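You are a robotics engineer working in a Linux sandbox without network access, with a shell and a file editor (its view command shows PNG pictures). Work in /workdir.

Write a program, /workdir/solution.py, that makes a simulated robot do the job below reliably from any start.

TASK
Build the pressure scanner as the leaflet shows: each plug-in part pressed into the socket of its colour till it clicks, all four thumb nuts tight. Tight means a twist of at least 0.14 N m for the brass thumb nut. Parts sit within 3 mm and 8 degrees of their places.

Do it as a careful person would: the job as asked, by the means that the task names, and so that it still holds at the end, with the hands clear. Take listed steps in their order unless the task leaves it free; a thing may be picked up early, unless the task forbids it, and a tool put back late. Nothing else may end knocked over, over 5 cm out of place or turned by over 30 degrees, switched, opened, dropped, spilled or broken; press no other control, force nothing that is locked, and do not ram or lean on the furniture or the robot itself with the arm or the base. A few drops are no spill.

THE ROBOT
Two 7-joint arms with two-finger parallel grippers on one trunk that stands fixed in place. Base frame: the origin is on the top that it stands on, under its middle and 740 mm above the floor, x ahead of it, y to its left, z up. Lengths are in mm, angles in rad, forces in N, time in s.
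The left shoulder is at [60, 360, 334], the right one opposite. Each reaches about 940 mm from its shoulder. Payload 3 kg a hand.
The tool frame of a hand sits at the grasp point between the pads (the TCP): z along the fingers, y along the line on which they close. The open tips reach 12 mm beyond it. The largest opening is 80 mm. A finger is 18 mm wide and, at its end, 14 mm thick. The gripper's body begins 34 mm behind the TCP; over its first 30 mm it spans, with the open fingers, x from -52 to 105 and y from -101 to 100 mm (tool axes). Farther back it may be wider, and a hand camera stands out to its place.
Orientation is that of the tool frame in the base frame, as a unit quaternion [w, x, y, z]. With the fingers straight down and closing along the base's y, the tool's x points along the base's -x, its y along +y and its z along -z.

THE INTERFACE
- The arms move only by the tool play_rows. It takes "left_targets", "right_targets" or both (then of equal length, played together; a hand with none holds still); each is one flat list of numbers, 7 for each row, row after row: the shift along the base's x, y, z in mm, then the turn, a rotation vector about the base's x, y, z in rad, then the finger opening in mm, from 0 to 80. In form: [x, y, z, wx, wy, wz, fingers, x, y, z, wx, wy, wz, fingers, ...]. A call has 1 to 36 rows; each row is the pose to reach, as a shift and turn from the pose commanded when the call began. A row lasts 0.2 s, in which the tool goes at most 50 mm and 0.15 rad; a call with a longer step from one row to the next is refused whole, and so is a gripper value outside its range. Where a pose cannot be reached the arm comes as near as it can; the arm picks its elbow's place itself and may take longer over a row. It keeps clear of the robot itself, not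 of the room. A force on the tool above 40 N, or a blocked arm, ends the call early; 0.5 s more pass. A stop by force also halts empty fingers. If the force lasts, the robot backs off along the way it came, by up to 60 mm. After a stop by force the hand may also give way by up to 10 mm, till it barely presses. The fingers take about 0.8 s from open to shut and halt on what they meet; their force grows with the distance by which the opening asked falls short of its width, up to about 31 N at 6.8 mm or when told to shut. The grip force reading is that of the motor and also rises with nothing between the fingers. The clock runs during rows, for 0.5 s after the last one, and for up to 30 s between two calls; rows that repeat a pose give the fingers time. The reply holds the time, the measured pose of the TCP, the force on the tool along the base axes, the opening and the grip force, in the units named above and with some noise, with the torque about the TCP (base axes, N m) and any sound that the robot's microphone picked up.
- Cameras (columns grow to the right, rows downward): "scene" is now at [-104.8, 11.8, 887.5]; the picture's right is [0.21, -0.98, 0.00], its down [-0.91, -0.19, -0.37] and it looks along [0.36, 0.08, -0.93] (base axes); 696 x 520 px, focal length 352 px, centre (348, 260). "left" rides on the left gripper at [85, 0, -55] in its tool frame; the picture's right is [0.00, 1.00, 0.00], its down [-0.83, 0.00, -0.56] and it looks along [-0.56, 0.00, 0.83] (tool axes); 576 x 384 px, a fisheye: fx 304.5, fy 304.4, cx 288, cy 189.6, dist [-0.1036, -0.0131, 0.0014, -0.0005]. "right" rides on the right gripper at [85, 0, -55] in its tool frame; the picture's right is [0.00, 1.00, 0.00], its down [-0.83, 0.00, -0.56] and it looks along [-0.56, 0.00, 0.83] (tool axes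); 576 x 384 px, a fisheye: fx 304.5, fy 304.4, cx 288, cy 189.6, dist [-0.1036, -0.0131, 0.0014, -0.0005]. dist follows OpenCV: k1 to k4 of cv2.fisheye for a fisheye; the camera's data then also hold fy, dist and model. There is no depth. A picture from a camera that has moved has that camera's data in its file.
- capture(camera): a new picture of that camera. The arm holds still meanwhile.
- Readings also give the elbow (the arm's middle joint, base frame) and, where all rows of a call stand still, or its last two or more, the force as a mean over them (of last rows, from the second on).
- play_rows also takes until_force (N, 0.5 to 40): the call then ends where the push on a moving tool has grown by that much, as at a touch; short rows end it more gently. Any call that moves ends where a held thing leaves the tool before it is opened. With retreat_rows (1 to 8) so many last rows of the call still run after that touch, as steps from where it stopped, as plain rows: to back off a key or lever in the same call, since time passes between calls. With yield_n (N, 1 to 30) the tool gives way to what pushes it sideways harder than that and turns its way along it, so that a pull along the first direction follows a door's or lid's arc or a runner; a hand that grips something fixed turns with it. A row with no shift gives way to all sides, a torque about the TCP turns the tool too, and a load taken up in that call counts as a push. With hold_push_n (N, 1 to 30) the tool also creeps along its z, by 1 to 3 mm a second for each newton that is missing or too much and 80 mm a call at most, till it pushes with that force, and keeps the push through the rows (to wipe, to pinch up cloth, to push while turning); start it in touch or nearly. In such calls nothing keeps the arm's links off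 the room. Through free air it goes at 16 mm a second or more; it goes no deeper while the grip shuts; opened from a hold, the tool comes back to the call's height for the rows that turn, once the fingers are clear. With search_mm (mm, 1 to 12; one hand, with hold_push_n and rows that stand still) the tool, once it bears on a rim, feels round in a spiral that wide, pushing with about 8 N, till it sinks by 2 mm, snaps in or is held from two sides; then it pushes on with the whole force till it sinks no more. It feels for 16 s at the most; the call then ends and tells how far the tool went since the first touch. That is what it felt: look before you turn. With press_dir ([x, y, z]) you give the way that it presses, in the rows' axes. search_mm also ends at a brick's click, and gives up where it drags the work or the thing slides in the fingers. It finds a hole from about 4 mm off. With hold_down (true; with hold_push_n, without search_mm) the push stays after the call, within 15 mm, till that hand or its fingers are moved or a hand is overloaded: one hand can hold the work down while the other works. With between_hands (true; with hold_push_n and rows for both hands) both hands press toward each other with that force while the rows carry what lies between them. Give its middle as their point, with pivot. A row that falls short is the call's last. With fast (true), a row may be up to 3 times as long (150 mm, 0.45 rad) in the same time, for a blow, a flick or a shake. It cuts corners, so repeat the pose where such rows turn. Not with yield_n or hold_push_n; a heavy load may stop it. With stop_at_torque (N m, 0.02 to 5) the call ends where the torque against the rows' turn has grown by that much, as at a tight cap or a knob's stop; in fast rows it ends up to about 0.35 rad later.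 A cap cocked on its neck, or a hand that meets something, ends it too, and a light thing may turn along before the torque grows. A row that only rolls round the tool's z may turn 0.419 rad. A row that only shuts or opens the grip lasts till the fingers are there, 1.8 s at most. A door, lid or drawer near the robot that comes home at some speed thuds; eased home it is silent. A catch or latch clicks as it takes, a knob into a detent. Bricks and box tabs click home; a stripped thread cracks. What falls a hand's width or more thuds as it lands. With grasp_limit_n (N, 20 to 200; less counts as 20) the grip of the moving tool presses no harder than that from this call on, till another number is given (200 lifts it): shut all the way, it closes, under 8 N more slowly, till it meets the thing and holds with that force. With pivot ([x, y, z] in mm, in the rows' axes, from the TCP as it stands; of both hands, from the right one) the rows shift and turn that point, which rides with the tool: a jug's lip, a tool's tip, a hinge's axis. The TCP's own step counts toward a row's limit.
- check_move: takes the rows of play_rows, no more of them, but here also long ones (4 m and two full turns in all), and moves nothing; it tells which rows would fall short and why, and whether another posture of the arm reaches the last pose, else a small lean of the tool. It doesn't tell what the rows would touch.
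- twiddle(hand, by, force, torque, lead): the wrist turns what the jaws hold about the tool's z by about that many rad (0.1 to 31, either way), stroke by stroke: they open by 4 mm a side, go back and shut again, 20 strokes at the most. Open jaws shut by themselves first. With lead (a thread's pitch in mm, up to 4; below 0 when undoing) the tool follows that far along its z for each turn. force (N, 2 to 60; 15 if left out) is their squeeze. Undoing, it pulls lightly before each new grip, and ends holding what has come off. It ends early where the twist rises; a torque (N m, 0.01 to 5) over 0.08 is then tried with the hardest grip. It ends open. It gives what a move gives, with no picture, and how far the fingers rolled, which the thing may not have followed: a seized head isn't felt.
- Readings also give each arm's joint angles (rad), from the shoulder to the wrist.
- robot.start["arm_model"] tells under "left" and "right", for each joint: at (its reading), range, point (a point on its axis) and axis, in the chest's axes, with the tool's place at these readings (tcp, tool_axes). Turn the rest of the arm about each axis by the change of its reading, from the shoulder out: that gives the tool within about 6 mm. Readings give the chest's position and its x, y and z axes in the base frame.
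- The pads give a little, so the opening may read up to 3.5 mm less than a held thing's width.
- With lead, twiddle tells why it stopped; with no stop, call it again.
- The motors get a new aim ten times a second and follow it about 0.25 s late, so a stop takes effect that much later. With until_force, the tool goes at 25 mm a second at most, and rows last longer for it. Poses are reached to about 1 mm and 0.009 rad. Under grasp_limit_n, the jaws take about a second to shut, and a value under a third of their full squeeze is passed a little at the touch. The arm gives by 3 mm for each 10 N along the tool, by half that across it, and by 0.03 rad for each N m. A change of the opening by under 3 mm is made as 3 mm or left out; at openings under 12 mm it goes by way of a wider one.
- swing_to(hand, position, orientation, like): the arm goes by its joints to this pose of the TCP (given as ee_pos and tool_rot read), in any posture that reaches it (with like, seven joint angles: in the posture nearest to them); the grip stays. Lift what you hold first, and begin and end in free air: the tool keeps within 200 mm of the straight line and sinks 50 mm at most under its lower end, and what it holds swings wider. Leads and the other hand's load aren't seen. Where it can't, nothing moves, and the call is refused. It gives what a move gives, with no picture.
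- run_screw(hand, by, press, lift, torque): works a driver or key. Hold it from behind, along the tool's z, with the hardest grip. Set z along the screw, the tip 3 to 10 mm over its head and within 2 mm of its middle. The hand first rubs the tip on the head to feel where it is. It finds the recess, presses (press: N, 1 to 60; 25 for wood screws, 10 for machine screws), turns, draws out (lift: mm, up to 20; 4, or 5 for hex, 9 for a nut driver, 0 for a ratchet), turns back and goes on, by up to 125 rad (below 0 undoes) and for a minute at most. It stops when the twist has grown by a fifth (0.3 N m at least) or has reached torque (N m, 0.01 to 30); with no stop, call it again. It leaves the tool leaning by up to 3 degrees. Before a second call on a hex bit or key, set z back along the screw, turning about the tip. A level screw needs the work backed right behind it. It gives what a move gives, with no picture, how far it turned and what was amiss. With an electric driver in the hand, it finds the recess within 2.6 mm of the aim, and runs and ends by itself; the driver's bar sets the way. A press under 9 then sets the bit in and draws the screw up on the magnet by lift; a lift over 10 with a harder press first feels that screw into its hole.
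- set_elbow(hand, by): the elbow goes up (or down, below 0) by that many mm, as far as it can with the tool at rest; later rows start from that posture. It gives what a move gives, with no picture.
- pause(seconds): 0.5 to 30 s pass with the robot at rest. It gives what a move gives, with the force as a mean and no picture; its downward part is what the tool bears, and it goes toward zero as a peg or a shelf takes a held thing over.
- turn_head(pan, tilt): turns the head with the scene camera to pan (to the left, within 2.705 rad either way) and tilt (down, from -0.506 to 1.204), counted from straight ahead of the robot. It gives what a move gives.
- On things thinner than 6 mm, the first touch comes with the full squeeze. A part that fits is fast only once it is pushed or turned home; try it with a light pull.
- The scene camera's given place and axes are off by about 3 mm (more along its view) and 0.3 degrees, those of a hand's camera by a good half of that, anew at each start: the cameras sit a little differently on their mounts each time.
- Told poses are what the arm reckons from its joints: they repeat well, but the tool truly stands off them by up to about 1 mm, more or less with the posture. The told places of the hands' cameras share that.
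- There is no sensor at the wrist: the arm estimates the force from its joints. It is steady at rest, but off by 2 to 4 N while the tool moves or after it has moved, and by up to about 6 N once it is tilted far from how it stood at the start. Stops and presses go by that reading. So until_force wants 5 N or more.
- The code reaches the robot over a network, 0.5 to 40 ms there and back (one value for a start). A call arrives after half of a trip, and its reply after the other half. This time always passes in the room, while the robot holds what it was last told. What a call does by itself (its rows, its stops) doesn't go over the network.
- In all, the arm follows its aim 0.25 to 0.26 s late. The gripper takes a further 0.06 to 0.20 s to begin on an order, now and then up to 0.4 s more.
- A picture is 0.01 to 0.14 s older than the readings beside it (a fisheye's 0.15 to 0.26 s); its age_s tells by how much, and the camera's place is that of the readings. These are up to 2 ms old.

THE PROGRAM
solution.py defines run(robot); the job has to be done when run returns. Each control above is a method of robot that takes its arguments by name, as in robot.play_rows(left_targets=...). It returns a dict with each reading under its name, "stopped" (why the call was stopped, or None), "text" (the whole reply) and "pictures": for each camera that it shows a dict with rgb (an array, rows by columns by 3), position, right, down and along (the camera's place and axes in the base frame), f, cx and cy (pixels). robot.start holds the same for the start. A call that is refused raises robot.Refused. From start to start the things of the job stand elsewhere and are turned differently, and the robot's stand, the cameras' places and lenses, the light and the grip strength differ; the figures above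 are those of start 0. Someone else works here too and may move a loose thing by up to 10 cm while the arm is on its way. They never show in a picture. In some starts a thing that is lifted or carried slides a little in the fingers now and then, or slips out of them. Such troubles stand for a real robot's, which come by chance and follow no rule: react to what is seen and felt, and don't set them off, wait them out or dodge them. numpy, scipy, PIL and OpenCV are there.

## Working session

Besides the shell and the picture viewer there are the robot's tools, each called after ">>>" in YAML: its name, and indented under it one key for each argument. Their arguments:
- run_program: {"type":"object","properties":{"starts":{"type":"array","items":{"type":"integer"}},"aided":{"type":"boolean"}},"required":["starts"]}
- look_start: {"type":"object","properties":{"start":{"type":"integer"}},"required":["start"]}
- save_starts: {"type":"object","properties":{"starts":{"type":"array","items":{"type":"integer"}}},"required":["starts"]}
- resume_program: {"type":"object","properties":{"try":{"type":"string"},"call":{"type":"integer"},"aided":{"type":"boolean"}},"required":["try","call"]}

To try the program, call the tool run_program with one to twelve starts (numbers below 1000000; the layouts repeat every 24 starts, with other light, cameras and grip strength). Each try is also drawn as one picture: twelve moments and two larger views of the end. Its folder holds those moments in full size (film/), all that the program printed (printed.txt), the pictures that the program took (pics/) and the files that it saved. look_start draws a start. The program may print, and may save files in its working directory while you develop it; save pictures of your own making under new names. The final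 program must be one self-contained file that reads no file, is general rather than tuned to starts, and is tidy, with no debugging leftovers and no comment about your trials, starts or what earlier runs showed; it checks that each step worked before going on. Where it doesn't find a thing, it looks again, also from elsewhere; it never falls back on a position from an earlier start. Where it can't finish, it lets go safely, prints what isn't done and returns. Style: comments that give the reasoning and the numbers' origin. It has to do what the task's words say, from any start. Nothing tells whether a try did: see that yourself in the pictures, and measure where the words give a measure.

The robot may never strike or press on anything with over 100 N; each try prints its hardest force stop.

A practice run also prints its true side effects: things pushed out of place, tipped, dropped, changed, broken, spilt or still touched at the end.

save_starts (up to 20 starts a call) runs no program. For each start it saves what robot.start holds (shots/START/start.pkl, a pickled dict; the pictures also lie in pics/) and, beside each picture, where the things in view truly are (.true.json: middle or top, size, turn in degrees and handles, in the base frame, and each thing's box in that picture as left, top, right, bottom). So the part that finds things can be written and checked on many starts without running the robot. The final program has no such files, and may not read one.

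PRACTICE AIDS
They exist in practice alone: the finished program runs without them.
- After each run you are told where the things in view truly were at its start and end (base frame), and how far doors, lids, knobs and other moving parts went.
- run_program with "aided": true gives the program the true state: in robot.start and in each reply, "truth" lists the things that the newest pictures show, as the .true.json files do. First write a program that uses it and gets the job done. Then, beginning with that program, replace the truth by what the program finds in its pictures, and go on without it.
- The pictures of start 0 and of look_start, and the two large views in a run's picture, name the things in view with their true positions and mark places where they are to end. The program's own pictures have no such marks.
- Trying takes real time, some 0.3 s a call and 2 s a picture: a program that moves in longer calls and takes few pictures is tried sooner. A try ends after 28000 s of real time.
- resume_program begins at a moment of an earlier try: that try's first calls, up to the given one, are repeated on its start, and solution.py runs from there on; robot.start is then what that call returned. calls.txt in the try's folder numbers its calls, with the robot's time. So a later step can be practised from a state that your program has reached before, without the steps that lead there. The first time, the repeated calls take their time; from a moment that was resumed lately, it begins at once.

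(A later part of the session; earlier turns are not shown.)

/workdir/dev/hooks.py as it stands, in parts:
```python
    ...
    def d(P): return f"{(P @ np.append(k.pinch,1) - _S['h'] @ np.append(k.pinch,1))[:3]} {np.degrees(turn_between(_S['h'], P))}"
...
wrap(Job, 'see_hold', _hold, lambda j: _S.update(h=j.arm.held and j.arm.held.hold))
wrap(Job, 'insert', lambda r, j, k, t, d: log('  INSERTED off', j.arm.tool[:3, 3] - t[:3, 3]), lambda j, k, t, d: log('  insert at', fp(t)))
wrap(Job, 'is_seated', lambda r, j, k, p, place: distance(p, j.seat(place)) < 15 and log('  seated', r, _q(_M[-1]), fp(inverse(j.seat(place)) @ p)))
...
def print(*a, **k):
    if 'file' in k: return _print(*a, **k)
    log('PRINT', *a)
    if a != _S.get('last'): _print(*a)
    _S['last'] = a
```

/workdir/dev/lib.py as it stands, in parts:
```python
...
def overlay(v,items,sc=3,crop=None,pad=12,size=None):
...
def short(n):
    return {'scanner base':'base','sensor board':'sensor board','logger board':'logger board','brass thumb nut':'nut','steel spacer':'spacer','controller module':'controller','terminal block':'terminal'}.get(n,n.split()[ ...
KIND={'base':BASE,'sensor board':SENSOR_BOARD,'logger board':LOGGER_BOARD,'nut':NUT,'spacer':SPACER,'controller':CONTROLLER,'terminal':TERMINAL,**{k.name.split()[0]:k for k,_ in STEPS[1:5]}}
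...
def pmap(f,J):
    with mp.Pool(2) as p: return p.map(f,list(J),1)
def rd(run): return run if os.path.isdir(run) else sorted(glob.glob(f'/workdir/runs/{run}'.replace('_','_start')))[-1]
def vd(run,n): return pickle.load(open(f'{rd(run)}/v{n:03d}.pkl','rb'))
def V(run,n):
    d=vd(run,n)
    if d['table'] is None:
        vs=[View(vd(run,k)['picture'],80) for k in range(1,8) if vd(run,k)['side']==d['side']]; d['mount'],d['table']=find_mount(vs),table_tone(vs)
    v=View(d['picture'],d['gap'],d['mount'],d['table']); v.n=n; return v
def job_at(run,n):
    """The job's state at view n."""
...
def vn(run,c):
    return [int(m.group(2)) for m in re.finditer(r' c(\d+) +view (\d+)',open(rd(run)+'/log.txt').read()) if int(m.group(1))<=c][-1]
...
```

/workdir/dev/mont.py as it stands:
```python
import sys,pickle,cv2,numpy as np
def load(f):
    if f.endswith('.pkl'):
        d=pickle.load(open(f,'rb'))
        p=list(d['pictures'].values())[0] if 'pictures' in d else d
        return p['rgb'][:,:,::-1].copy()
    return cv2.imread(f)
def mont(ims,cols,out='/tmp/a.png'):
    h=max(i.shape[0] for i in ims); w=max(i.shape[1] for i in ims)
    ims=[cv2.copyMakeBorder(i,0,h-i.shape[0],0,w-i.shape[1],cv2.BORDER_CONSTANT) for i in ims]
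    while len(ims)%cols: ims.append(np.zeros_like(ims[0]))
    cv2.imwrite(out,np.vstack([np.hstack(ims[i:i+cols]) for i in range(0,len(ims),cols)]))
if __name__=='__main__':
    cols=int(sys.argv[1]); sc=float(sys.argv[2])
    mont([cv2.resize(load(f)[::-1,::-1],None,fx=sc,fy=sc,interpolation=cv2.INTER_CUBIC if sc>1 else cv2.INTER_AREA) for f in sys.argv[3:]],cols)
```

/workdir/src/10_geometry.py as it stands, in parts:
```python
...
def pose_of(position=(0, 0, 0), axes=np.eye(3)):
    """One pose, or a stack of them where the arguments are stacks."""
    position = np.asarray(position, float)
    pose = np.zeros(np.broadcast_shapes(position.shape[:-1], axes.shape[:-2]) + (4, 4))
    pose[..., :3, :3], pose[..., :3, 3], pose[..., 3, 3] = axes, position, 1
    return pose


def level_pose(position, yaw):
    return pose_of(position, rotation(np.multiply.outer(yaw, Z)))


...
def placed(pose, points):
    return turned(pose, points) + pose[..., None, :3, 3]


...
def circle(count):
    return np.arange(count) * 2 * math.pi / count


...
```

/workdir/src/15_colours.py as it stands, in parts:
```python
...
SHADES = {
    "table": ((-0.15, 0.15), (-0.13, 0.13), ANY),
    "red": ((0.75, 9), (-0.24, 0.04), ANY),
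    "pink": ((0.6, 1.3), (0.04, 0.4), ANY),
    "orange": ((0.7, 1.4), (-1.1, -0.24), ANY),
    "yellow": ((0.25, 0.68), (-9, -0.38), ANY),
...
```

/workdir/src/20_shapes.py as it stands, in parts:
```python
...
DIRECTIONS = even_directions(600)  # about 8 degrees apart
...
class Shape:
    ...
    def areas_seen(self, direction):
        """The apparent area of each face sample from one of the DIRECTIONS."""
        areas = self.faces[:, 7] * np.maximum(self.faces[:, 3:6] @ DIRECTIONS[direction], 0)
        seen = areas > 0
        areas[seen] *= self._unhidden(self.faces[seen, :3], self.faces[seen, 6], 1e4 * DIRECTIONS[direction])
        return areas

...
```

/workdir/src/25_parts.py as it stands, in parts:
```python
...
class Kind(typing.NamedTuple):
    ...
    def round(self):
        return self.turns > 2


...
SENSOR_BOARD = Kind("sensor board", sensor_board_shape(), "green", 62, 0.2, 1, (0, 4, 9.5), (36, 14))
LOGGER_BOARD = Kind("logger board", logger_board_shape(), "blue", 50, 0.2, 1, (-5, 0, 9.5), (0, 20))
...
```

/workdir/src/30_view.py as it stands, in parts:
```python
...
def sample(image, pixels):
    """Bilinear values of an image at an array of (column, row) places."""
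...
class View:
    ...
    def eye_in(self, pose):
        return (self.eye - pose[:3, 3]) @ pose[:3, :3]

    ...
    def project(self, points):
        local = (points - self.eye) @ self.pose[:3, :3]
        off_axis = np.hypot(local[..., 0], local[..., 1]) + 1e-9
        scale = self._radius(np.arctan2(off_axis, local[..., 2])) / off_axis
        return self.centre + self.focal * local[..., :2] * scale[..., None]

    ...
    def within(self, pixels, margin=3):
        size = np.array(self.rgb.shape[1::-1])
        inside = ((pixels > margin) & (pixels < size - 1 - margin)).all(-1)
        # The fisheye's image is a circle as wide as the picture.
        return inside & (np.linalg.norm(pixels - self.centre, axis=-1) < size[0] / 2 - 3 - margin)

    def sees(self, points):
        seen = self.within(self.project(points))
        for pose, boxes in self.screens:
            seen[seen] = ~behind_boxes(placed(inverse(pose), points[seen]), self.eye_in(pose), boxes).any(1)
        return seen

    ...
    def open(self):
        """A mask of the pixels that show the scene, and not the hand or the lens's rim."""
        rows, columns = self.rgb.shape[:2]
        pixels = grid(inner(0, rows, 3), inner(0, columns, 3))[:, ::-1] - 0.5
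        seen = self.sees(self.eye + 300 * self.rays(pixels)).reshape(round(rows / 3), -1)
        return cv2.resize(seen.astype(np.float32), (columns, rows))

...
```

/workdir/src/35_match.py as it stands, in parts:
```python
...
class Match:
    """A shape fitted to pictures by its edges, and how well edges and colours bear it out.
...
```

```bash
cd /workdir; dev/lg 027 -g 'work |seated|!!' | cut -c1-110 | grep -v "True q0.[4-9]"; dev/lg 027_2 20 100 | cut -c1-150
```

```text
1:c43 seated True q0.35 e0.65 c0.54 [-0.1 -0.1 0.2] yaw -0 tilt 0.1
1:c56 !! call Refused it found no way there; nothing moved
1:c58 work True q0.26 e0.58 c0.45 [297.9 -80.1 0. ] yaw -90 tilt 0.1 ERR [-2.1 -0.1 -1. ] tilt 0
1:c80 work True q0.27 e0.56 c0.49 [298.4 -80.7 -0. ] yaw -90 tilt 0.0 ERR [-1.6 -0.7 -1. ] tilt 0
1:c88 seated True q0.32 e0.45 c0.72 [-0.1 -0.1 0.5] yaw 0 tilt 0.1
1:c93 !! choose_grasp Setback no hand can get at the yellow sensor
1:c97 !! choose_grasp Setback no hand can get at the yellow sensor
1:c101 !! choose_grasp Setback no hand can get at the yellow sensor
1:c105 !! choose_grasp Setback no hand can get at the yellow sensor
2:c28 !! pick Setback the sensor board is no longer where it was
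2:c48 !! insert Setback the sensor board did not go home
2:c51 work False q0.02 e0.17 c0.12 [273.7 -79.8 0. ] yaw -86 tilt 0.0 ERR [18.7 -3.8 -1. ] tilt 0
2:c55 !! line_up Setback the base is no longer where it was
2:c57 work False q0.05 e0.21 c0.23 [269.3 -74.4 0. ] yaw -83 tilt 0.0 ERR [14.3 1.6 -1. ] tilt 0
2:c61 !! line_up Setback the base is no longer where it was
2:c65 !! lay_down Setback something lies where the sensor board was to be laid
2:c69 !! lay_down Setback something lies where the sensor board was to be laid
2:c73 !! lay_down Setback something lies where the sensor board was to be laid
2:c77 !! lay_down Setback something lies where the sensor board was to be laid
5:c41 seated True q0.38 e0.62 c0.61 [0.9 1.3 0.6] yaw 0 tilt 0.6
5:c49 !! pick Setback the white sensor is no longer where it was
5:c53 !! install Setback there is no free way for the arm
5:c69 !! call Refused it found no way there; nothing moved
5:c73 work True q0.37 e0.62 c0.59 [345.1 -31.5 0. ] yaw 30 tilt 0.1 ERR [1.1 1.5 -1. ] tilt 0
5:c97 work True q0.30 e0.57 c0.52 [345.5 -32.3 0. ] yaw 31 tilt 0.1 ERR [0.5 0.7 -1. ] tilt 0
5:c105 seated True q0.27 e0.42 c0.65 [0.4 0.1 -0.2] yaw -0 tilt 3.3
5:c121 work True q0.25 e0.58 c0.44 [343.6 -33. 0.1] yaw 30 tilt 0.3 ERR [-1.4 0.1 -0.9] tilt 0
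5:c129 seated True q0.39 e0.54 c0.71 [0.2 0.4 -0.7] yaw -0 tilt 0.1
5:c146 work True q0.21 e0.50 c0.43 [343.8 -32.6 -0. ] yaw 30 tilt 0.1 ERR [-1.2 0.4 -1. ] tilt 0
5:c154 !! check_fitted Setback the red sensor is not seen in its place
5:c158 work True q0.29 e0.45 c0.64 [342.9 -33.7 -0. ] yaw 30 tilt 0.0 ERR [-2.1 -0.7 -1. ] tilt 0
5:c158 seated True q0.29 e0.45 c0.64 [-0.8 -0.8 -2. ] yaw -180 tilt 0.0
5:c171 work False q0.20 e0.39 c0.51 [342.6 -33.9 -0.1] yaw 30 tilt 0.2 ERR [-2.4 -1. -1.1] tilt 0
5:c175 !! line_up Setback the base is no longer where it was
5:c177 work True q0.21 e0.40 c0.52 [342.6 -33.8 -0.1] yaw 30 tilt 0.2 ERR [-2.3 -0.8 -1.1] tilt 0
5:c184 !! check_fitted Setback the spacer is not seen in its place
5:c220 work False q0.15 e0.38 c0.39 [341.9 -33.9 -0. ] yaw 30 tilt 0.1 ERR [-3. -0.9 -1. ] tilt 0
5:c224 !! line_up Setback the base is no longer where it was
5:c226 work False q0.20 e0.40 c0.49 [342.6 -33.8 -0.1] yaw 30 tilt 0.1 ERR [-2.4 -0.8 -1.1] tilt 0
5:c230 !! line_up Setback the base is no longer where it was
6:c42 seated True q0.33 e0.56 c0.58 [0.2 0.9 1. ] yaw -0 tilt 0.2
6:c60 work False q0.16 e0.50 c0.32 [369.1 50.3 0. ] yaw -94 tilt 0.0 ERR [-0.9 2.4 -1. ] tilt 0
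6:c64 !! line_up Setback the base is no longer where it was
6:c66 work False q0.16 e0.48 c0.33 [369.4 50.4 0. ] yaw -94 tilt 0.0 ERR [-0.6 2.3 -1. ] tilt 0
6:c70 !! line_up Setback the base is no longer where it was
6:c72 work False q0.16 e0.50 c0.33 [369.3 50.4 0. ] yaw -94 tilt 0.1 ERR [-0.8 2.3 -1. ] tilt 0
6:c76 !! line_up Setback the base is no longer where it was
6:c78 work False q0.18 e0.54 c0.34 [369.4 50.4 0. ] yaw -94 tilt 0.0 ERR [-0.6 2.4 -1. ] tilt 0
6:c82 !! line_up Setback the base is no longer where it was
13:c35 work True q0.32 e0.42 c0.77 [332.3 164.7 -0. ] yaw 21 tilt 0.1 ERR [0.2 -0.3 -1. ] tilt 0
13:c42 seated True q0.36 e0.56 c0.63 [-0.7 -0. 0.5] yaw -0 tilt 0.2
13:c64 work True q0.27 e0.65 c0.42 [332.9 165.8 -0.1] yaw 21 tilt 0.2 ERR [0.8 0.7 -1.1] tilt 0
13:c88 work True q0.30 e0.57 c0.53 [333.7 165. -0.1] yaw 21 tilt 0.1 ERR [1.7 -0. -1.1] tilt 0
13:c111 work True q0.29 e0.61 c0.47 [333.8 164.5 -0. ] yaw 21 tilt 0.0 ERR [1.8 -0.5 -1. ] tilt 0
13:c134 work True q0.23 e0.52 c0.45 [332.6 164.2 0. ] yaw 21 tilt 0.0 ERR [0.6 -0.8 -1. ] tilt 0
13:c142 !! check_fitted Setback the red sensor is not seen in its place
13:c146 work False q0.19 e0.49 c0.39 [332.9 164.2 0. ] yaw 21 tilt 0.1 ERR [0.9 -0.8 -1. ] tilt 0
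13:c146 seated True q0.19 e0.48 c0.39 [0.4 -1.1 1.5] yaw -1 tilt 0.0
13:c159 work True q0.28 e0.51 c0.54 [333. 164.3 -0. ] yaw 21 tilt 0.0 ERR [1. -0.7 -1. ] tilt 0
13:c166 !! check_fitted Setback the spacer is not seen in its place
13:c184 work True q0.24 e0.47 c0.52 [332.6 164.5 0. ] yaw 21 tilt 0.0 ERR [0.6 -0.5 -1. ] tilt 0
13:c188 !! insert Setback the spacer did not go home
13:c191 work True q0.25 e0.48 c0.51 [332.8 163.3 -0. ] yaw 22 tilt 0.0 ERR [0.8 -0.7 -1. ] tilt 0
13:c195 !! insert Setback the spacer did not go home
13:c198 work True q0.25 e0.48 c0.52 [332.5 162.5 -0. ] yaw 23 tilt 0.1 ERR [0.5 -0.5 -1. ] tilt 0
13:c202 !! insert Setback the spacer did not go home
19:c66 work True q0.31 e0.51 c0.60 [286.8 34.3 -0. ] yaw -91 tilt 0.1 ERR [-1.2 0.2 -1. ] tilt 0
19:c75 seated True q0.39 e0.44 c0.88 [0.5 -1.3 -1.1] yaw -0 tilt 3.6
19:c91 work True q0.27 e0.58 c0.46 [286.5 35.9 0. ] yaw -92 tilt 0.1 ERR [-0.5 0.9 -1. ] tilt 0
19:c99 seated True q0.37 e0.52 c0.71 [-0.2 0. 0.4] yaw 1 tilt 1.8
19:c136 work True q0.33 e0.54 c0.60 [286.4 36.2 0.1] yaw -92 tilt 0.2 ERR [-0.6 1.1 -0.9] tilt 0
19:c145 seated True q0.36 e0.49 c0.73 [0.2 0.4 -0. ] yaw 1 tilt 0.5
19:c163 work True q0.25 e0.49 c0.52 [285.9 34.9 -0. ] yaw -92 tilt 0.1 ERR [-1.2 -0.1 -1. ] tilt 0
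19:c171 seated True q0.25 e0.36 c0.69 [-0.3 -0.5 0.2] yaw -0 tilt 1.0
19:c186 work False q0.08 e0.44 c0.17 [285.9 35. -0. ] yaw -92 tilt 0.1 ERR [-1.1 -0.1 -1. ] tilt 0
19:c190 !! line_up Setback the base is no longer where it was
19:c192 work False q0.11 e0.46 c0.25 [286.8 34.6 -0. ] yaw -92 tilt 0.1 ERR [-0.2 -0.5 -1. ] tilt 0
19:c196 !! line_up Setback the base is no longer where it was
19:c198 work False q0.11 e0.46 c0.24 [286.6 34.5 -0.1] yaw -92 tilt 0.1 ERR [-0.4 -0.5 -1.1] tilt 0
19:c202 !! line_up Setback the base is no longer where it was
19:c204 work False q0.12 e0.47 c0.27 [286.8 34.4 -0. ] yaw -92 tilt 0.1 ERR [-0.2 -0.6 -1. ] tilt 0
19:c208 !! line_up Setback the base is no longer where it was
c20 fit base [4, 3, 6] q0.54 e0.67 c0.80 [277.3 -82.9 -0. ] yaw -90 tilt 0.1 ERR [-2.7 1.1 -1. ] tilt 0
c20 fit sensor board [7, 6, 4] q0.49 e0.70 c0.70 [140.9 154.2 6.3] yaw 27 tilt 6.1 ERR [-0.8 0.9 -1.3] tilt 6
c20 fit logger board [6, 7, 5] q0.53 e0.74 c0.71 [372.7 169.7 13.9] yaw -91 tilt 0.0 ERR [-2.3 -0.3 -0.1] tilt 0
c20 STEP 0 sensor board (0, 0, 21)
c25 fit sensor board [8, 9] q0.59 e0.77 c0.77 [142.6 154.2 7.1] yaw 27 tilt 5.9 ERR [1. 0.9 -0.5] tilt 6
c25 GRASP right cost 0.0 square True lay 0.00 open 44.0 [139.4 157. 22.5] yaw -63 tilt 174.1 room [34.5]
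c28 !! pick Setback the sensor board is no longer where it was
c28 STEP 0 sensor board (0, 0, 21)
c34 fit sensor board [12, 13] q0.57 e0.73 c0.79 [75.6 104.5 0. ] yaw 28 tilt 0.0 ERR [0.6 0.5 -0.6] tilt 0
c34 GRASP right cost 0.0 square True lay 0.00 open 22.0 [73.7 108. 15.5] yaw 28 tilt 180.0 room [17.4]
c37 fit sensor board [12, 13, 14] q0.51 e0.73 c0.70 [75.3 104.2 0. ] yaw 28 tilt 0.1 ERR [0.3 0.2 -0.6] tilt 0
c44 hold sensor board q0.14 e0.22 c0.64 [-0.5 -1.4 5.1] [-3.6 12.2 0.7] TRUE [-0.3 1. 1.6] tilt 14
c44 work True q0.55 e0.72 c0.76 [280.8 -83.8 0. ] yaw -90 tilt 0.1 ERR [0.8 0.2 -1. ] tilt 0
c45 insert at [284.8 -83.6 36.7] yaw -90 tilt 180.0
c47 . play_ r [284.4 -82.6 63.5] F [4.1 -1.5 2.3] gap 13.7 uf STOP touch now
c48 !! insert Setback the sensor board did not go home
c49 STEP 0 sensor board (0, 0, 21)
c51 hold sensor board q0.23 e0.34 c0.69 [-0.5 0.3 2. ] [3.2 15. 1.9] TRUE [0.2 0.5 1.7] tilt 16
c51 work False q0.02 e0.17 c0.12 [273.7 -79.8 0. ] yaw -86 tilt 0.0 ERR [18.7 -3.8 -1. ] tilt 0
c53 hold sensor board q0.14 e0.23 c0.58 [-0.5 0. 6.9] [-3.3 14.8 1.3] TRUE [-0.3 0.5 2.3] tilt 16
c55 hold sensor board q0.11 e0.21 c0.54 [-0.3 -0.2 5. ] [-2.6 13.3 0.8] TRUE [-0. 1.1 1.7] tilt 16
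c55 fit base [17, 18] q0.02 e0.18 c0.13 [261.1 -92.3 -13.7] yaw 141 tilt 13.1 ERR [3.8 -10.6 -15.4] tilt 0
c55 !! line_up Setback the base is no longer where it was
c55 STEP 0 sensor board (0, 0, 21)
c57 hold sensor board q0.24 e0.34 c0.69 [-0.5 0. 2.1] [2.8 15. 2. ] TRUE [-0.1 1.2 1.9] tilt 16
c57 work False q0.05 e0.21 c0.23 [269.3 -74.4 0. ] yaw -83 tilt 0.0 ERR [14.3 1.6 -1. ] tilt 0
c59 hold sensor board q0.15 e0.25 c0.60 [-0.5 0.1 5.2] [-2.2 14. 1.6] TRUE [0.6 0.2 2.3] tilt 16
c61 hold sensor board q0.14 e0.25 c0.55 [-0.4 0.2 5.6] [-1.4 14.9 2.2] TRUE [0.1 0.8 2.6] tilt 16
c61 fit base [20, 21] q0.18 e0.60 c0.31 [256.4 -76. -0. ] yaw -71 tilt 0.0 ERR [1.4 -0. -1. ] tilt 0
c61 !! line_up Setback the base is no longer where it was
c65 . play_ r [502.4 -403. 33.9] F [-0.7 -0.4 1.3] gap 13.3 uf STOP touch now l
c65 !! lay_down Setback something lies where the sensor board was to be laid
c69 . play_ r [500.8 -529. 32.2] F [0.2 -1.4 0.8] gap 13.3 uf STOP touch now l
c69 !! lay_down Setback something lies where the sensor board was to be laid
c73 . play_ r [473.9 -553.8 31.2] F [-1.3 -0.3 -0.2] gap 13.3 uf STOP touch now
c73 !! lay_down Setback something lies where the sensor board was to be laid
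c77 . play_ r [497.7 -527.8 30.8] F [-0.3 0.2 1.4] gap 13.3 uf STOP touch now
c77 !! lay_down Setback something lies where the sensor board was to be laid
c79 END
```

```bash
cd /workdir && cat >> dev/lib.py <<'E'
def vote_img(v,shape,pose,sc=1.4,verbose=True):
    im=cv2.resize(np.clip(v.rgb[...,::-1],0,255).astype(np.uint8),None,fx=sc,fy=sc,interpolation=cv2.INTER_CUBIC)
    up=shape.faces[:,3:6]@pose[2,:3]>.55; sh=np.where(up,shape.faces[:,8],shape.faces[:,9]).astype(int)
    ar=shape.areas_seen(((v.eye_in(pose)-shape.middle)@DIRECTIONS.T).argmax()); px=v.project(placed(pose,shape.faces[:,:3])); op=sample(v.open,px)*v.within(px)
    p2=px.copy(); p2[:,1]+=384*sh; vo=sample(v.votes,p2); ok=(ar>0)&(op>.5)
    for (x,y),w in zip(px[ok],vo[ok]): cv2.circle(im,(int((x+.5)*sc),int((y+.5)*sc)),1,(255,255,0) if w>0 else (255,0,255),-1)
    if verbose: print({list(SHADES)[k]:(int(ar[ok&(sh==k)].sum()),round(float(np.average(vo[ok&(sh==k)],weights=ar[ok&(sh==k)])),2)) for k in np.unique(sh[ok])})
    return im
E
cat > /tmp/p.py <<'E'
exec(open('/workdir/dev/lib.py').read())
ims=[]
for r,c in (('027_19',186),('027_6',60),('027_5',171),('027_13',184)):
    n=vn(r,c); v=V(r,n); j=job_at(r,n); ims.append(vote_img(v,j.lookout.work.shape,j.lookout.base_pose))
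mont(ims,2)
E
python3 /tmp/p.py; dev/lg 027_13 183 192 -a | cut -c1-170
```

```text
{'red': (449, 0.66), 'yellow': (341, 0.84), 'olive': (258, -0.96), 'green': (2087, 0.25), 'blue': (341, 0.65), 'grey': (178, 0.58), 'light': (453, -0.16), 'black': (795, -0.34)}
{'red': (398, -1.0), 'yellow': (398, -1.0), 'olive': (182, -0.9), 'green': (2579, 0.67), 'blue': (398, 0.45), 'grey': (145, 0.73), 'light': (928, -0.39), 'black': (235, -0.58)}
{'yellow': (460, 0.9), 'olive': (148, -0.63), 'green': (3135, 0.75), 'blue': (460, 0.84), 'grey': (308, 0.99), 'light': (785, -0.38), 'black': (958, 0.03)}
{'red': (473, 0.82), 'yellow': (473, 0.99), 'olive': (33, -0.8), 'green': (3498, 0.96), 'blue': (473, 0.66), 'grey': (300, 0.43), 'light': (1031, -0.67), 'black': (961, -0.31)}
c183 . swing r [261.1 179. 87.5] F [0.1 -0.9 -0.1] gap 10.8
c184 view 49 right [269. 94.4 143.5]
c184 hold spacer q0.69 e0.69 c1.00 [-0.1 -0. -0.8] [-0.9 0. 2.3] TRUE [-0.3 -0.4 -0.1] tilt 0
c184 work True q0.24 e0.47 c0.52 [332.6 164.5 0. ] yaw 21 tilt 0.0 ERR [0.6 -0.5 -1. ] tilt 0
c185 . play_ r [261. 178.9 87.3] F [-0.1 -1. -0.7] gap 10.8
c185 insert at [260.4 179.2 40.6] yaw -84 tilt 180.0
c186 . play_ r [261. 179.1 79.7] F [0.1 0.4 1. ] gap 10.8
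c187 . play_ r [260.4 179.2 60.5] F [-0.5 0.4 2.3] gap 10.8 uf STOP touch now
c188 . play_ r [259.9 177.6 60.4] F [-0.4 -1.1 0.5] gap 10.8 {'hold_push_n': 8, 'search_mm': 4} STOP it sank and bears again, or is held from two sides is now t
c188 !! insert Setback the spacer did not go home
c188 PRINT Trying again: the spacer did not go home.
c189 . play_ r [260. 177.8 84.4] F [1.9 0.9 -1.6] gap 10.8 uf
c189 STEP 5 spacer (-62, 40, 23)
c190 . swing r [261.1 179.2 87.1] F [1.9 -0.3 -1.2] gap 10.8
c191 view 50 right [269.5 94.5 143.4]
c191 hold spacer q0.70 e0.71 c0.99 [0. 0. -1.1] [-0. -0.3 -0. ] TRUE [-1.4 -0.2 -0.4] tilt 0
c191 work True q0.25 e0.48 c0.51 [332.8 163.3 -0. ] yaw 22 tilt 0.0 ERR [0.8 -0.7 -1. ] tilt 0
c192 . play_ r [260.8 176.7 86.8] F [2.2 0.2 -1.1] gap 10.8
c192 insert at [260.4 176.9 40.6] yaw -83 tilt 180.0
```

View /tmp/a.png

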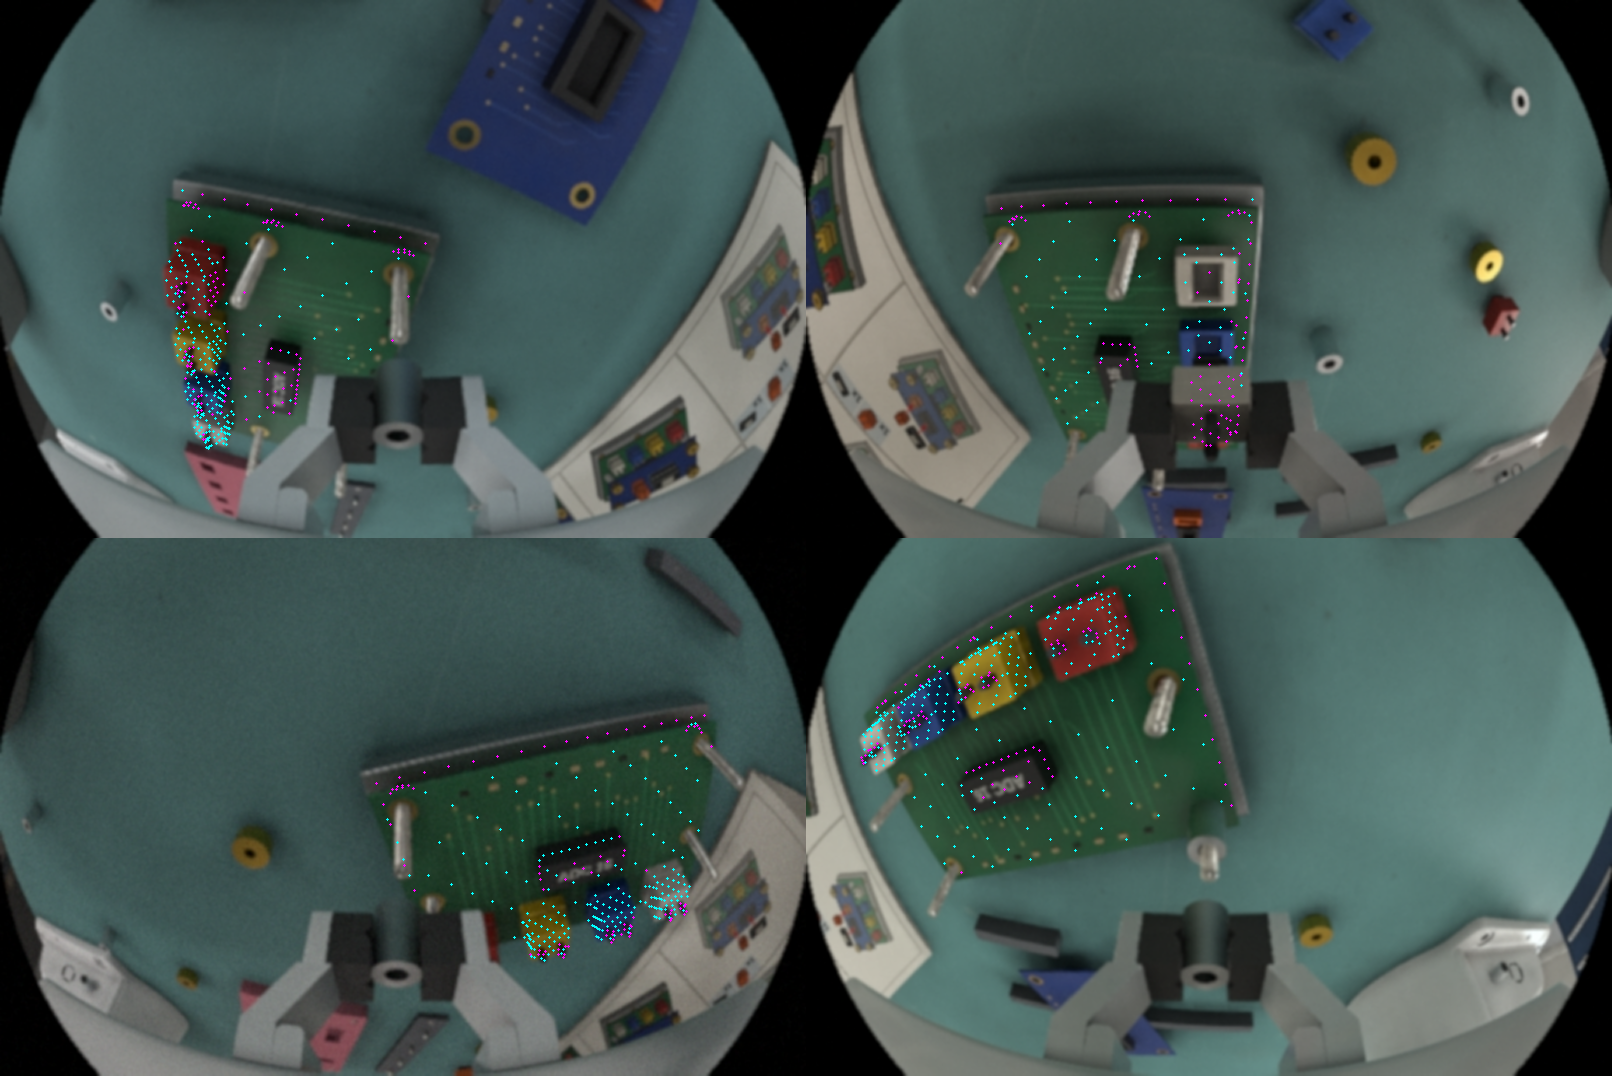

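```bash
cd /workdir && cat > /tmp/p.py <<'E'
exec(open('/workdir/dev/lib.py').read())
def job(r):
    out=[]
    for f in sorted(glob.glob(rd(r)+'/v*.pkl'))[7:]:
        n=int(f[-7:-4]); d=vd(r,n); v=V(r,n)
        for t in d['truth'] or []:
            k=KIND.get(short(t['name']))
            if k not in (SENSOR_BOARD,LOGGER_BOARD) or t['tilt'] or (k is SENSOR_BOARD and (d['done']>2 or t['centre'][2]>35)): continue
            P=level_pose(np.array(t['centre'])-k.shape.middle*Z,np.radians(t['turn'] if 'turn' in t else t['yaw']))
            P[2,3]=min((0,14,21),key=lambda z:abs(z-P[2,3]))
            if np.linalg.norm(v.eye-P[:3,3])>270 or v.sees(placed(P,k.shape.points)).mean()<.75: continue
            m=Match(k.shape,P,[v],(5,5,5,.01,.01,.1),spans=(8,4,2.5,1.5,1.5))
            if m.edges>.45: out.append((d['side'],n,k.name[0],np.linalg.norm(v.eye-P[:3,3]),m.pose[:3,3]-P[:3,3],(m.pose[:3,3]-P[:3,3])@v.pose[:3,:3],d['mount'][:3,3]))
    return out
R=['027_%d'%s for s in(1,2,5,6,13,19)]+['026_5','026_1']
for r,o in zip(R,pmap(job,R)):
    for s in('right','left'):
        a=[x for x in o if x[0]==s]
        if a: print(r,s,len(a),'dist %.0f'%np.mean([x[3] for x in a]),'world',np.mean([x[4] for x in a],0),np.std([x[4] for x in a],0),'cam',np.mean([x[5] for x in a],0),np.std([x[5] for x in a],0),'mount',a[0][6])
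print([t for t in vd('027_5',30)['truth']][:16:3])
E
python3 /tmp/p.py
```

```text
027_1 right 10 dist 185 world [-0.72 -0.07  0.23] [0.41 0.57 0.37] cam [ 0.51  0.11 -0.1 ] [0.7  0.5  0.43] mount [ 0.43 -0.49  1.23]
027_1 left 1 dist 240 world [ 1.06  0.6  -0.96] [0. 0. 0.] cam [ 1.21 -0.15  0.96] [0. 0. 0.] mount [-2.89  1.91  1.85]
027_2 right 5 dist 208 world [0.41 0.07 0.3 ] [0.32 0.27 0.17] cam [-0.41 -0.12 -0.4 ] [0.29 0.18 0.12] mount [-0.86  0.67 -1.06]
027_5 right 6 dist 145 world [0.24 0.61 0.31] [0.43 0.24 0.25] cam [0.2  0.69 0.02] [0.35 0.21 0.38] mount [-0.13 -0.31  1.17]
027_6 right 8 dist 196 world [-0.27  1.9   0.85] [0.96 0.37 0.24] cam [-0.98  1.72  0.15] [0.92 0.64 0.59] mount [-0.55 -0.38  0.48]
027_6 left 1 dist 236 world [-0.8  -1.59 -0.71] [0. 0. 0.] cam [-1.77 -0.13  0.71] [0. 0. 0.] mount [ 0.36  1.18 -0.61]
027_13 right 3 dist 174 world [-0.03 -0.6   0.44] [0.47 0.04 0.21] cam [-0.12 -0.03 -0.55] [0.38 0.53 0.25] mount [ 0.86  1.11 -0.55]
027_13 left 5 dist 159 world [ 0.75  0.21 -0.83] [0.15 0.21 0.17] cam [ 0.35 -0.15  0.9 ] [0.52 0.35 0.21] mount [ 0.99  1.6  -1.73]
027_19 right 12 dist 191 world [-0.03  0.54  0.23] [0.41 0.62 0.38] cam [-0.31  0.69  0.14] [0.38 0.39 0.39] mount [ 0.19 -0.31 -4.56]
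027_19 left 5 dist 201 world [-0.56 -0.98 -0.67] [0.54 0.42 0.54] cam [-0.83 -0.12  0.81] [0.79 0.52 0.49] mount [ 1.18  0.67 -0.74]
026_5 right 7 dist 153 world [0.31 1.12 0.22] [0.3  0.21 0.25] cam [0.54 0.77 0.09] [0.61 0.33 0.45] mount [-0.12 -0.31  1.16]
026_1 right 12 dist 183 world [-0.77 -0.49  0.26] [0.37 0.47 0.31] cam [ 0.18 -0.08 -0.03] [0.84 0.71 0.33] mount [ 0.43 -0.49  1.23]
026_1 left 8 dist 185 world [ 1.09  0.22 -1.12] [0.29 0.42 0.33] cam [ 0.98 -0.4   1.  ] [0.28 0.57 0.58] mount [-2.89  1.91  1.85]
[{'name': 'scanner base', 'centre': [345.0, -33.0, 28.0], 'size': [150.0, 104.0, 55.0], 'yaw': 30.0, 'tilt': 0, 'foot_top_z': [0.0, 55.0]}, {'name': 'steel spacer', 'centre': [189.0, -160.0, 10.0], 'size': [12.0, 12.0, 20.0], 'yaw': 43.0, 'tilt': 0, 'foot_top_z': [0.0, 20.0]}, {'name': 'red pressure sensor', 'centre': [170.0, -119.0, 12.0], 'size': [18.0, 18.0, 24.0], 'yaw': -3.0, 'tilt': 0, 'foot_top_z': [0.0, 24.0]}, {'name': 'white pressure sensor', 'centre': [402.0, -37.0, 37.0], 'size': [18.0, 18.0, 24.0], 'yaw': -151.0, 'tilt': 0, 'foot_top_z': [25.0, 49.0]}, {'name': 'brass thumb nut', 'centre': [159.0, -233.0, 6.0], 'size': [18.0, 18.0, 12.0], 'yaw': -94.0, 'tilt': 0, 'foot_top_z': [0.0, 12.0]}, {'name': 'brass thumb nut', 'centre': [215.0, -77.0, 6.0], 'size': [18.0, 18.0, 12.0], 'yaw': -144.0, 'tilt': 0, 'foot_top_z': [0.0, 12.0]}]
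```

```bash
cd /workdir && cat > /tmp/p.py <<'E'
exec(open('/workdir/dev/lib.py').read())
ims=[]
for r,c in (('027_5',171),('027_19',186)):
    n=vn(r,c); v=V(r,n); j=job_at(r,n); t=[t for t in vd(r,n)['truth'] if t['name']=='sensor board'][0]
    m=Match(SENSOR_BOARD.shape,level_pose([*t['centre'][:2],21],np.radians(t['yaw'])),[v],(1,1,1,.003,.003,.02),spans=(2.5,1.5,1.5)); print(m.pose[:3,3],t['centre'])
    v.rgb=255*(v.rgb/200)**.7
    ims.append(overlay(v,[(j.lookout.work.shape,m.pose@pose_of(-21*Z))],crop=1,sc=3))
mont(ims,2)
E
python3 /tmp/p.py
```

```text
[345.38 -34.07  20.04] [345.0, -34.0, 29.0]
[285.5   33.74  20.22] [286.0, 34.0, 29.0]
```

View /tmp/a.png

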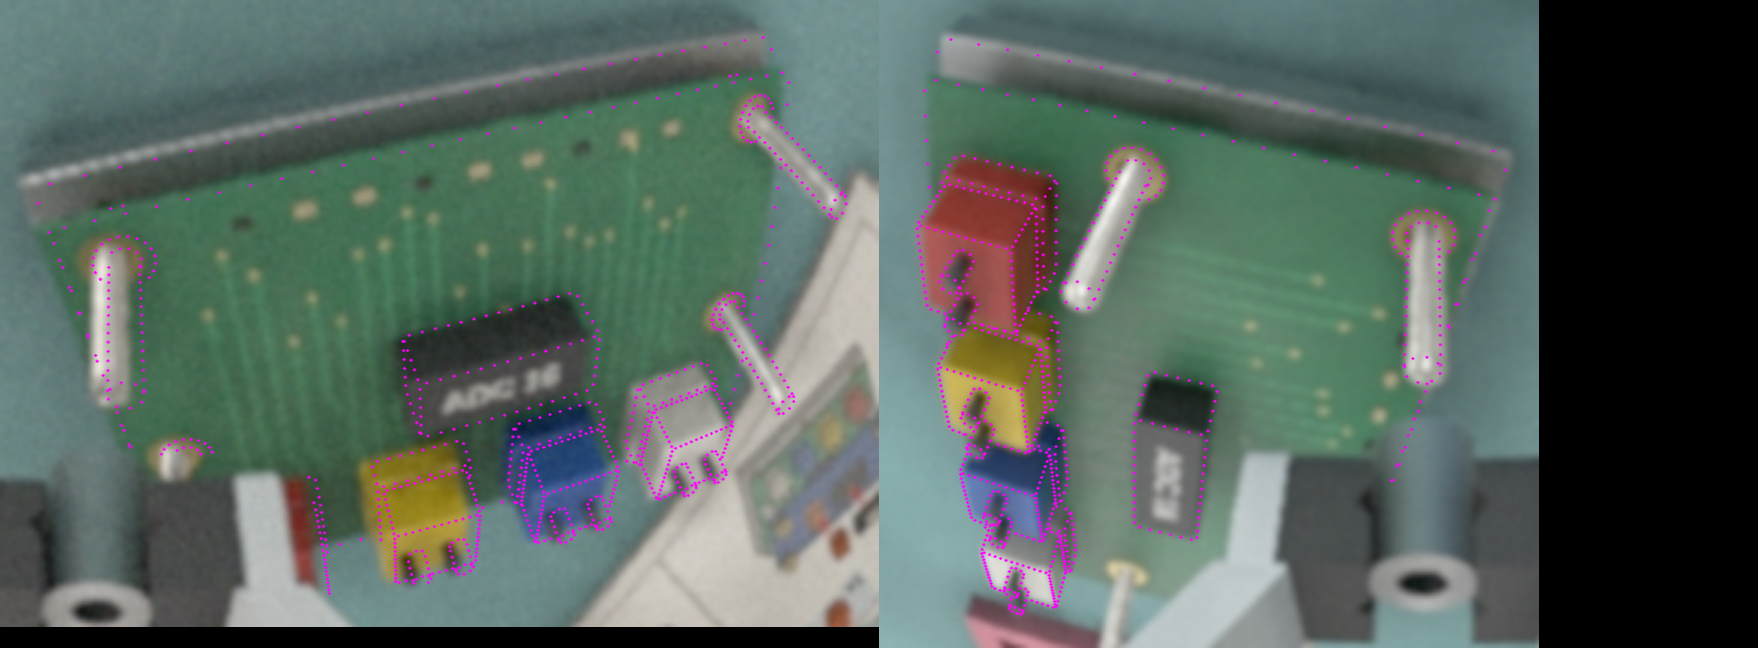

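```bash
cd /workdir && dev/lg 027 -g 'hold ' | grep -v "^2:" | awk '{k=substr($1,1,index($1,":"))$3$4; if(k!=p)print; p=k}' | sed 's/hold //; s/ e0[.0-9]* c[-.0-9]*//' | cut -c1-120;  dev/lg 027 -g 'INSERTED' | tr '\n' ' ' | sed 's/INSERTED off//g'; dev/lg 027 -g "search_mm" | cut -c1-60;  dev/lg 027_5 42 70 | cut -c1-150
```

```text
1:c35 sensor board q0.29 [-0.1 0.1 0.1] [-0. 0.2 -0.2] TRUE [0.4 1.3 0.9] tilt 1
1:c58 white sensor q0.26 [-0.7 -0.5 3.9] [0.8 30.6 1.8] TRUE [-0.2 -1.5 1.1] tilt 1
1:c80 blue sensor q0.31 [-0.1 0. -0.1] [-0.2 3.2 0.2] TRUE [-1.7 -0.8 0.5] tilt 0
5:c34 sensor board q0.27 [0. 0.2 1. ] [-0.3 -0.3 -0.2] TRUE [0.2 0.5 1.3] tilt 1
5:c73 white sensor q0.30 [0. -0.1 -0.4] [-0.2 -2.7 -0.6] TRUE [-0.1 -0.4 0.5] tilt 0
5:c97 blue sensor q0.43 [-0.1 -0.1 1.7] [-0.6 0.7 -0.4] TRUE [1.7 -0.7 0.3] tilt 0
5:c121 yellow sensor q0.32 [0. -0.1 0.3] [-0. -1.7 -0. ] TRUE [0.4 0.1 1. ] tilt 1
5:c146 red sensor q0.16 [-0. -0.3 0.7] [1.3 4.2 -0.6] TRUE [0.7 -0. 0.2] tilt 0
5:c171 spacer q0.61 [0. -0.2 0.1] [-0.2 -0. -0. ] TRUE [-0.4 1.7 -0.4] tilt 0
5:c173 spacer q0.74 [0. -0.2 -0.1] [-0.4 -0.8 0.1] TRUE [-0.1 1.3 -0.7] tilt 1
5:c175 spacer q0.57 [0. -0.1 0. ] [-0.1 -0.1 -0. ] TRUE [-0.1 1.7 -0.8] tilt 1
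5:c177 spacer q0.64 [0. -0.1 0.1] [-0.3 -0.3 -0. ] TRUE [-0.4 1.7 -0.2] tilt 0
5:c220 spacer q0.63 [-0.1 0.1 -0.6] [-0.4 0.5 0.4] TRUE [-1.6 1.7 -0.4] tilt 0
5:c222 spacer q0.48 [0. -0.1 -0.7] [-0.2 -0.1 -0. ] TRUE [-1.2 1.8 -0.7] tilt 0
5:c224 spacer q0.59 [-0. -0. -0.7] [-0.8 -0.1 1.9] TRUE [-1.2 1.3 -0.9] tilt 0
5:c226 spacer q0.61 [-0. -0.1 -0.7] [-0.1 0.1 -0. ] TRUE [-0.7 1. -0.6] tilt 0
5:c228 spacer q0.71 [0. -0.1 -0.8] [-0.1 -0.4 0. ] TRUE [-0.6 1.2 -0.6] tilt 0
5:c230 spacer q0.50 [-0. -0.2 -0.8] [0.7 0.2 1.4] TRUE [-0.7 0.9 -0.9] tilt 0
6:c34 sensor board q0.37 [-0.1 -0.1 0.2] [0.1 0.1 -0.4] TRUE [0.7 0.9 0.9] tilt 0
6:c60 white sensor q0.23 [-0.6 -0.1 4.3] [0.8 29.6 1.3] TRUE [2.3 -0.5 0.5] tilt 0
13:c35 sensor board q0.48 [0. 0. -0.3] [-0.1 0.2 0.1] TRUE [0. 0.5 0.5] tilt 0
13:c64 white sensor q0.29 [0.1 -0.1 -0.3] [-0.1 -3.7 0. ] TRUE [-0.8 -0.8 -0.2] tilt 0
13:c88 blue sensor q0.40 [-0.2 0.1 -0.3] [0.7 8. 1.7] TRUE [-0.2 0.9 -0.1] tilt 0
13:c111 yellow sensor q0.47 [-0.2 -0. 0.5] [1.5 6.9 1.7] TRUE [0.6 0.3 -0.6] tilt 1
13:c134 red sensor q0.13 [-0.7 -0.1 4.6] [-1. 36.5 -2.2] TRUE [0.6 -0.2 0.8] tilt 0
13:c159 spacer q0.56 [-0. -0.1 -0.7] [0.8 -0.2 1.2] TRUE [-1.5 -0. 0.3] tilt 0
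13:c184 spacer q0.69 [-0.1 -0. -0.8] [-0.9 0. 2.3] TRUE [-0.3 -0.4 -0.1] tilt 0
13:c191 spacer q0.70 [0. 0. -1.1] [-0. -0.3 -0. ] TRUE [-1.4 -0.2 -0.4] tilt 0
13:c198 spacer q0.69 [-0. 0. -1.2] [0.1 0.2 0. ] TRUE [-1.1 -0.4 0.1] tilt 0
19:c35 sensor board q0.28 [0.1 -0.4 0.9] [-0.3 -0.6 0.2] TRUE [1.4 0. 1.2] tilt 0
19:c66 white sensor q0.12 [-0.7 -0.3 4.1] [1.6 35.9 -0.1] TRUE [-0.6 0.4 0.3] tilt 0
19:c91 blue sensor q0.44 [0. -0.1 1.4] [0.4 1.7 0.2] TRUE [1.6 0.1 0.6] tilt 0
19:c136 yellow sensor q0.45 [0.1 -0. -1.1] [1.4 -3.6 1.6] TRUE [-1.1 -0.3 0.3] tilt 0
19:c163 red sensor q0.25 [-0.1 0.1 0.6] [-0.1 3. 0.1] TRUE [0.5 0.1 -0.3] tilt 1
19:c186 spacer q0.61 [-0. 0. 0.6] [-0.1 0.5 0. ] TRUE [1.3 0.6 -0.9] tilt 0
19:c188 spacer q0.55 [-0. 0. 0.6] [0. 0.5 -0. ] TRUE [1.7 0.8 -0.3] tilt 0
19:c190 spacer q0.51 [-0. 0. 0.6] [-0.1 0.5 0. ] TRUE [1.8 1. -0.8] tilt 0
19:c192 spacer q0.66 [0. -0. 0.4] [-0.2 -0.6 0.5] TRUE [1.6 0.2 -0.4] tilt 0
19:c194 spacer q0.75 [-0. 0.1 0.5] [-0.8 0.2 -0.1] TRUE [1.9 0.3 -0.6] tilt 0
19:c196 spacer q0.68 [0.1 0. 0.5] [-0. 0.3 -0.4] TRUE [1.2 0.1 0. ] tilt 0
19:c200 spacer q0.75 [-0. 0. 0.5] [-0.2 0.2 0.2] TRUE [2.2 0.3 -0.7] tilt 0
19:c202 spacer q0.68 [0.1 0. 0.5] [-0.5 0.2 -0.4] TRUE [1. -0. -0.1] tilt 0
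19:c204 spacer q0.69 [0. -0. 0.4] [-0.2 -0.6 -0. ] TRUE [1.7 -0. -0.8] tilt 1
19:c206 spacer q0.76 [0.1 0.1 0.5] [0.2 0.1 -1.8] TRUE [2. 0.2 -0.4] tilt 0
19:c208 spacer q0.70 [0.1 -0. 0.4] [0.6 0.2 -0.5] TRUE [1.2 0.8 -0.9] tilt 0
1:c40  [0.7 1.6 -0.1] 1:c63  [0.8 0.8 0.4] 1:c85  [0.3 1. -0. ] 5:c38  [0. 0.3 0.6] 5:c78  [0.3 -1. 0.5] 5:c102  [0.3 -0.2 0.3] 5:c126  [0.2 -0.2 0.1] 5:c151  [1. -1.4 0.3] 5:c181  [0.8 0.4 -0.1] 6:c39  [1.1 -2. 0.5] 13:c39  [-0.4 0.2 -0. ] 13:c69  [-0.2 -0.7 -0.9] 13:c94  [-1.9 -0.7 0.3] 13:c116  [-0.6 0.2 -0.1] 13:c139  [0.6 0.7 -0.3] 13:c163  [0. 0. 0.] 19:c40  [0.2 -0.8 0.4] 19:c72  [-1.2 3.6 0.5] 19:c96  [0.5 0.3 0. ] 19:c142  [0.5 -2.1 0.3] 19:c168  [0.1 -0.2 0.1] 1:c39 . play_ r [302.9 -79.6 36. ] F [-0.5 0.8 -0.2] gap 13.
2:c48 . play_ r [288.8 -83.6 60.7] F [-3.1 2. 8.3] gap 13.7 
6:c38 . play_ r [373. 48.2 37.1] F [3.4 -1.7 0. ] gap 35.4 {
13:c92 . play_ l [357.7 140. 44.4] F [0.4 1.5 1.7] gap 17.4 
13:c188 . play_ r [259.9 177.6 60.4] F [-0.4 -1.1 0.5] gap 1
13:c195 . play_ r [259.3 175.2 60.1] F [1.4 -0.2 0.8] gap 10
13:c202 . play_ r [258.9 173.1 60. ] F [0.6 -0.1 -0.7] gap 1
19:c39 . play_ r [291.4 33. 36.6] F [1.1 -1.2 1.2] gap 13.3 
19:c70 . play_ l [252.6 -9.3 45.1] F [-0.6 -0.1 1.1] gap 17.
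19:c140 . play_ r [255.5 50.9 43.6] F [1. -1.1 -1. ] gap 17.
c46 fit white sensor [13, 14] q0.68 e0.79 c0.86 [386.2 -457.3 0. ] yaw 17 tilt 0.0 ERR [0.2 0.7 0.3] tilt 0
c46 GRASP right cost 0.0 square True lay 0.00 open 26.0 [386.2 -457.3 19.5] yaw -163 tilt 180.0 room [66.6]
c49 !! pick Setback the white sensor is no longer where it was
c49 STEP 1 white sensor (48, -32, 24.3)
c53 !! install Setback there is no free way for the arm
c53 STEP 1 white sensor (48, -32, 24.3)
c59 fit white sensor [19, 20] q0.70 e0.80 c0.88 [335.9 -420.9 0. ] yaw 17 tilt 0.0 ERR [-0.1 0.1 0.3] tilt 0
c59 GRASP right cost 0.0 square True lay 0.00 open 26.0 [335.9 -420.9 19.5] yaw -163 tilt 180.0 room [37.9]
c64 fit white sensor [19, 20, 21] q0.62 e0.73 c0.84 [336.1 -420.8 0. ] yaw 17 tilt 0.0 ERR [0.1 0.2 0.3] tilt 0
c69 !! call Refused it found no way there; nothing moved
```

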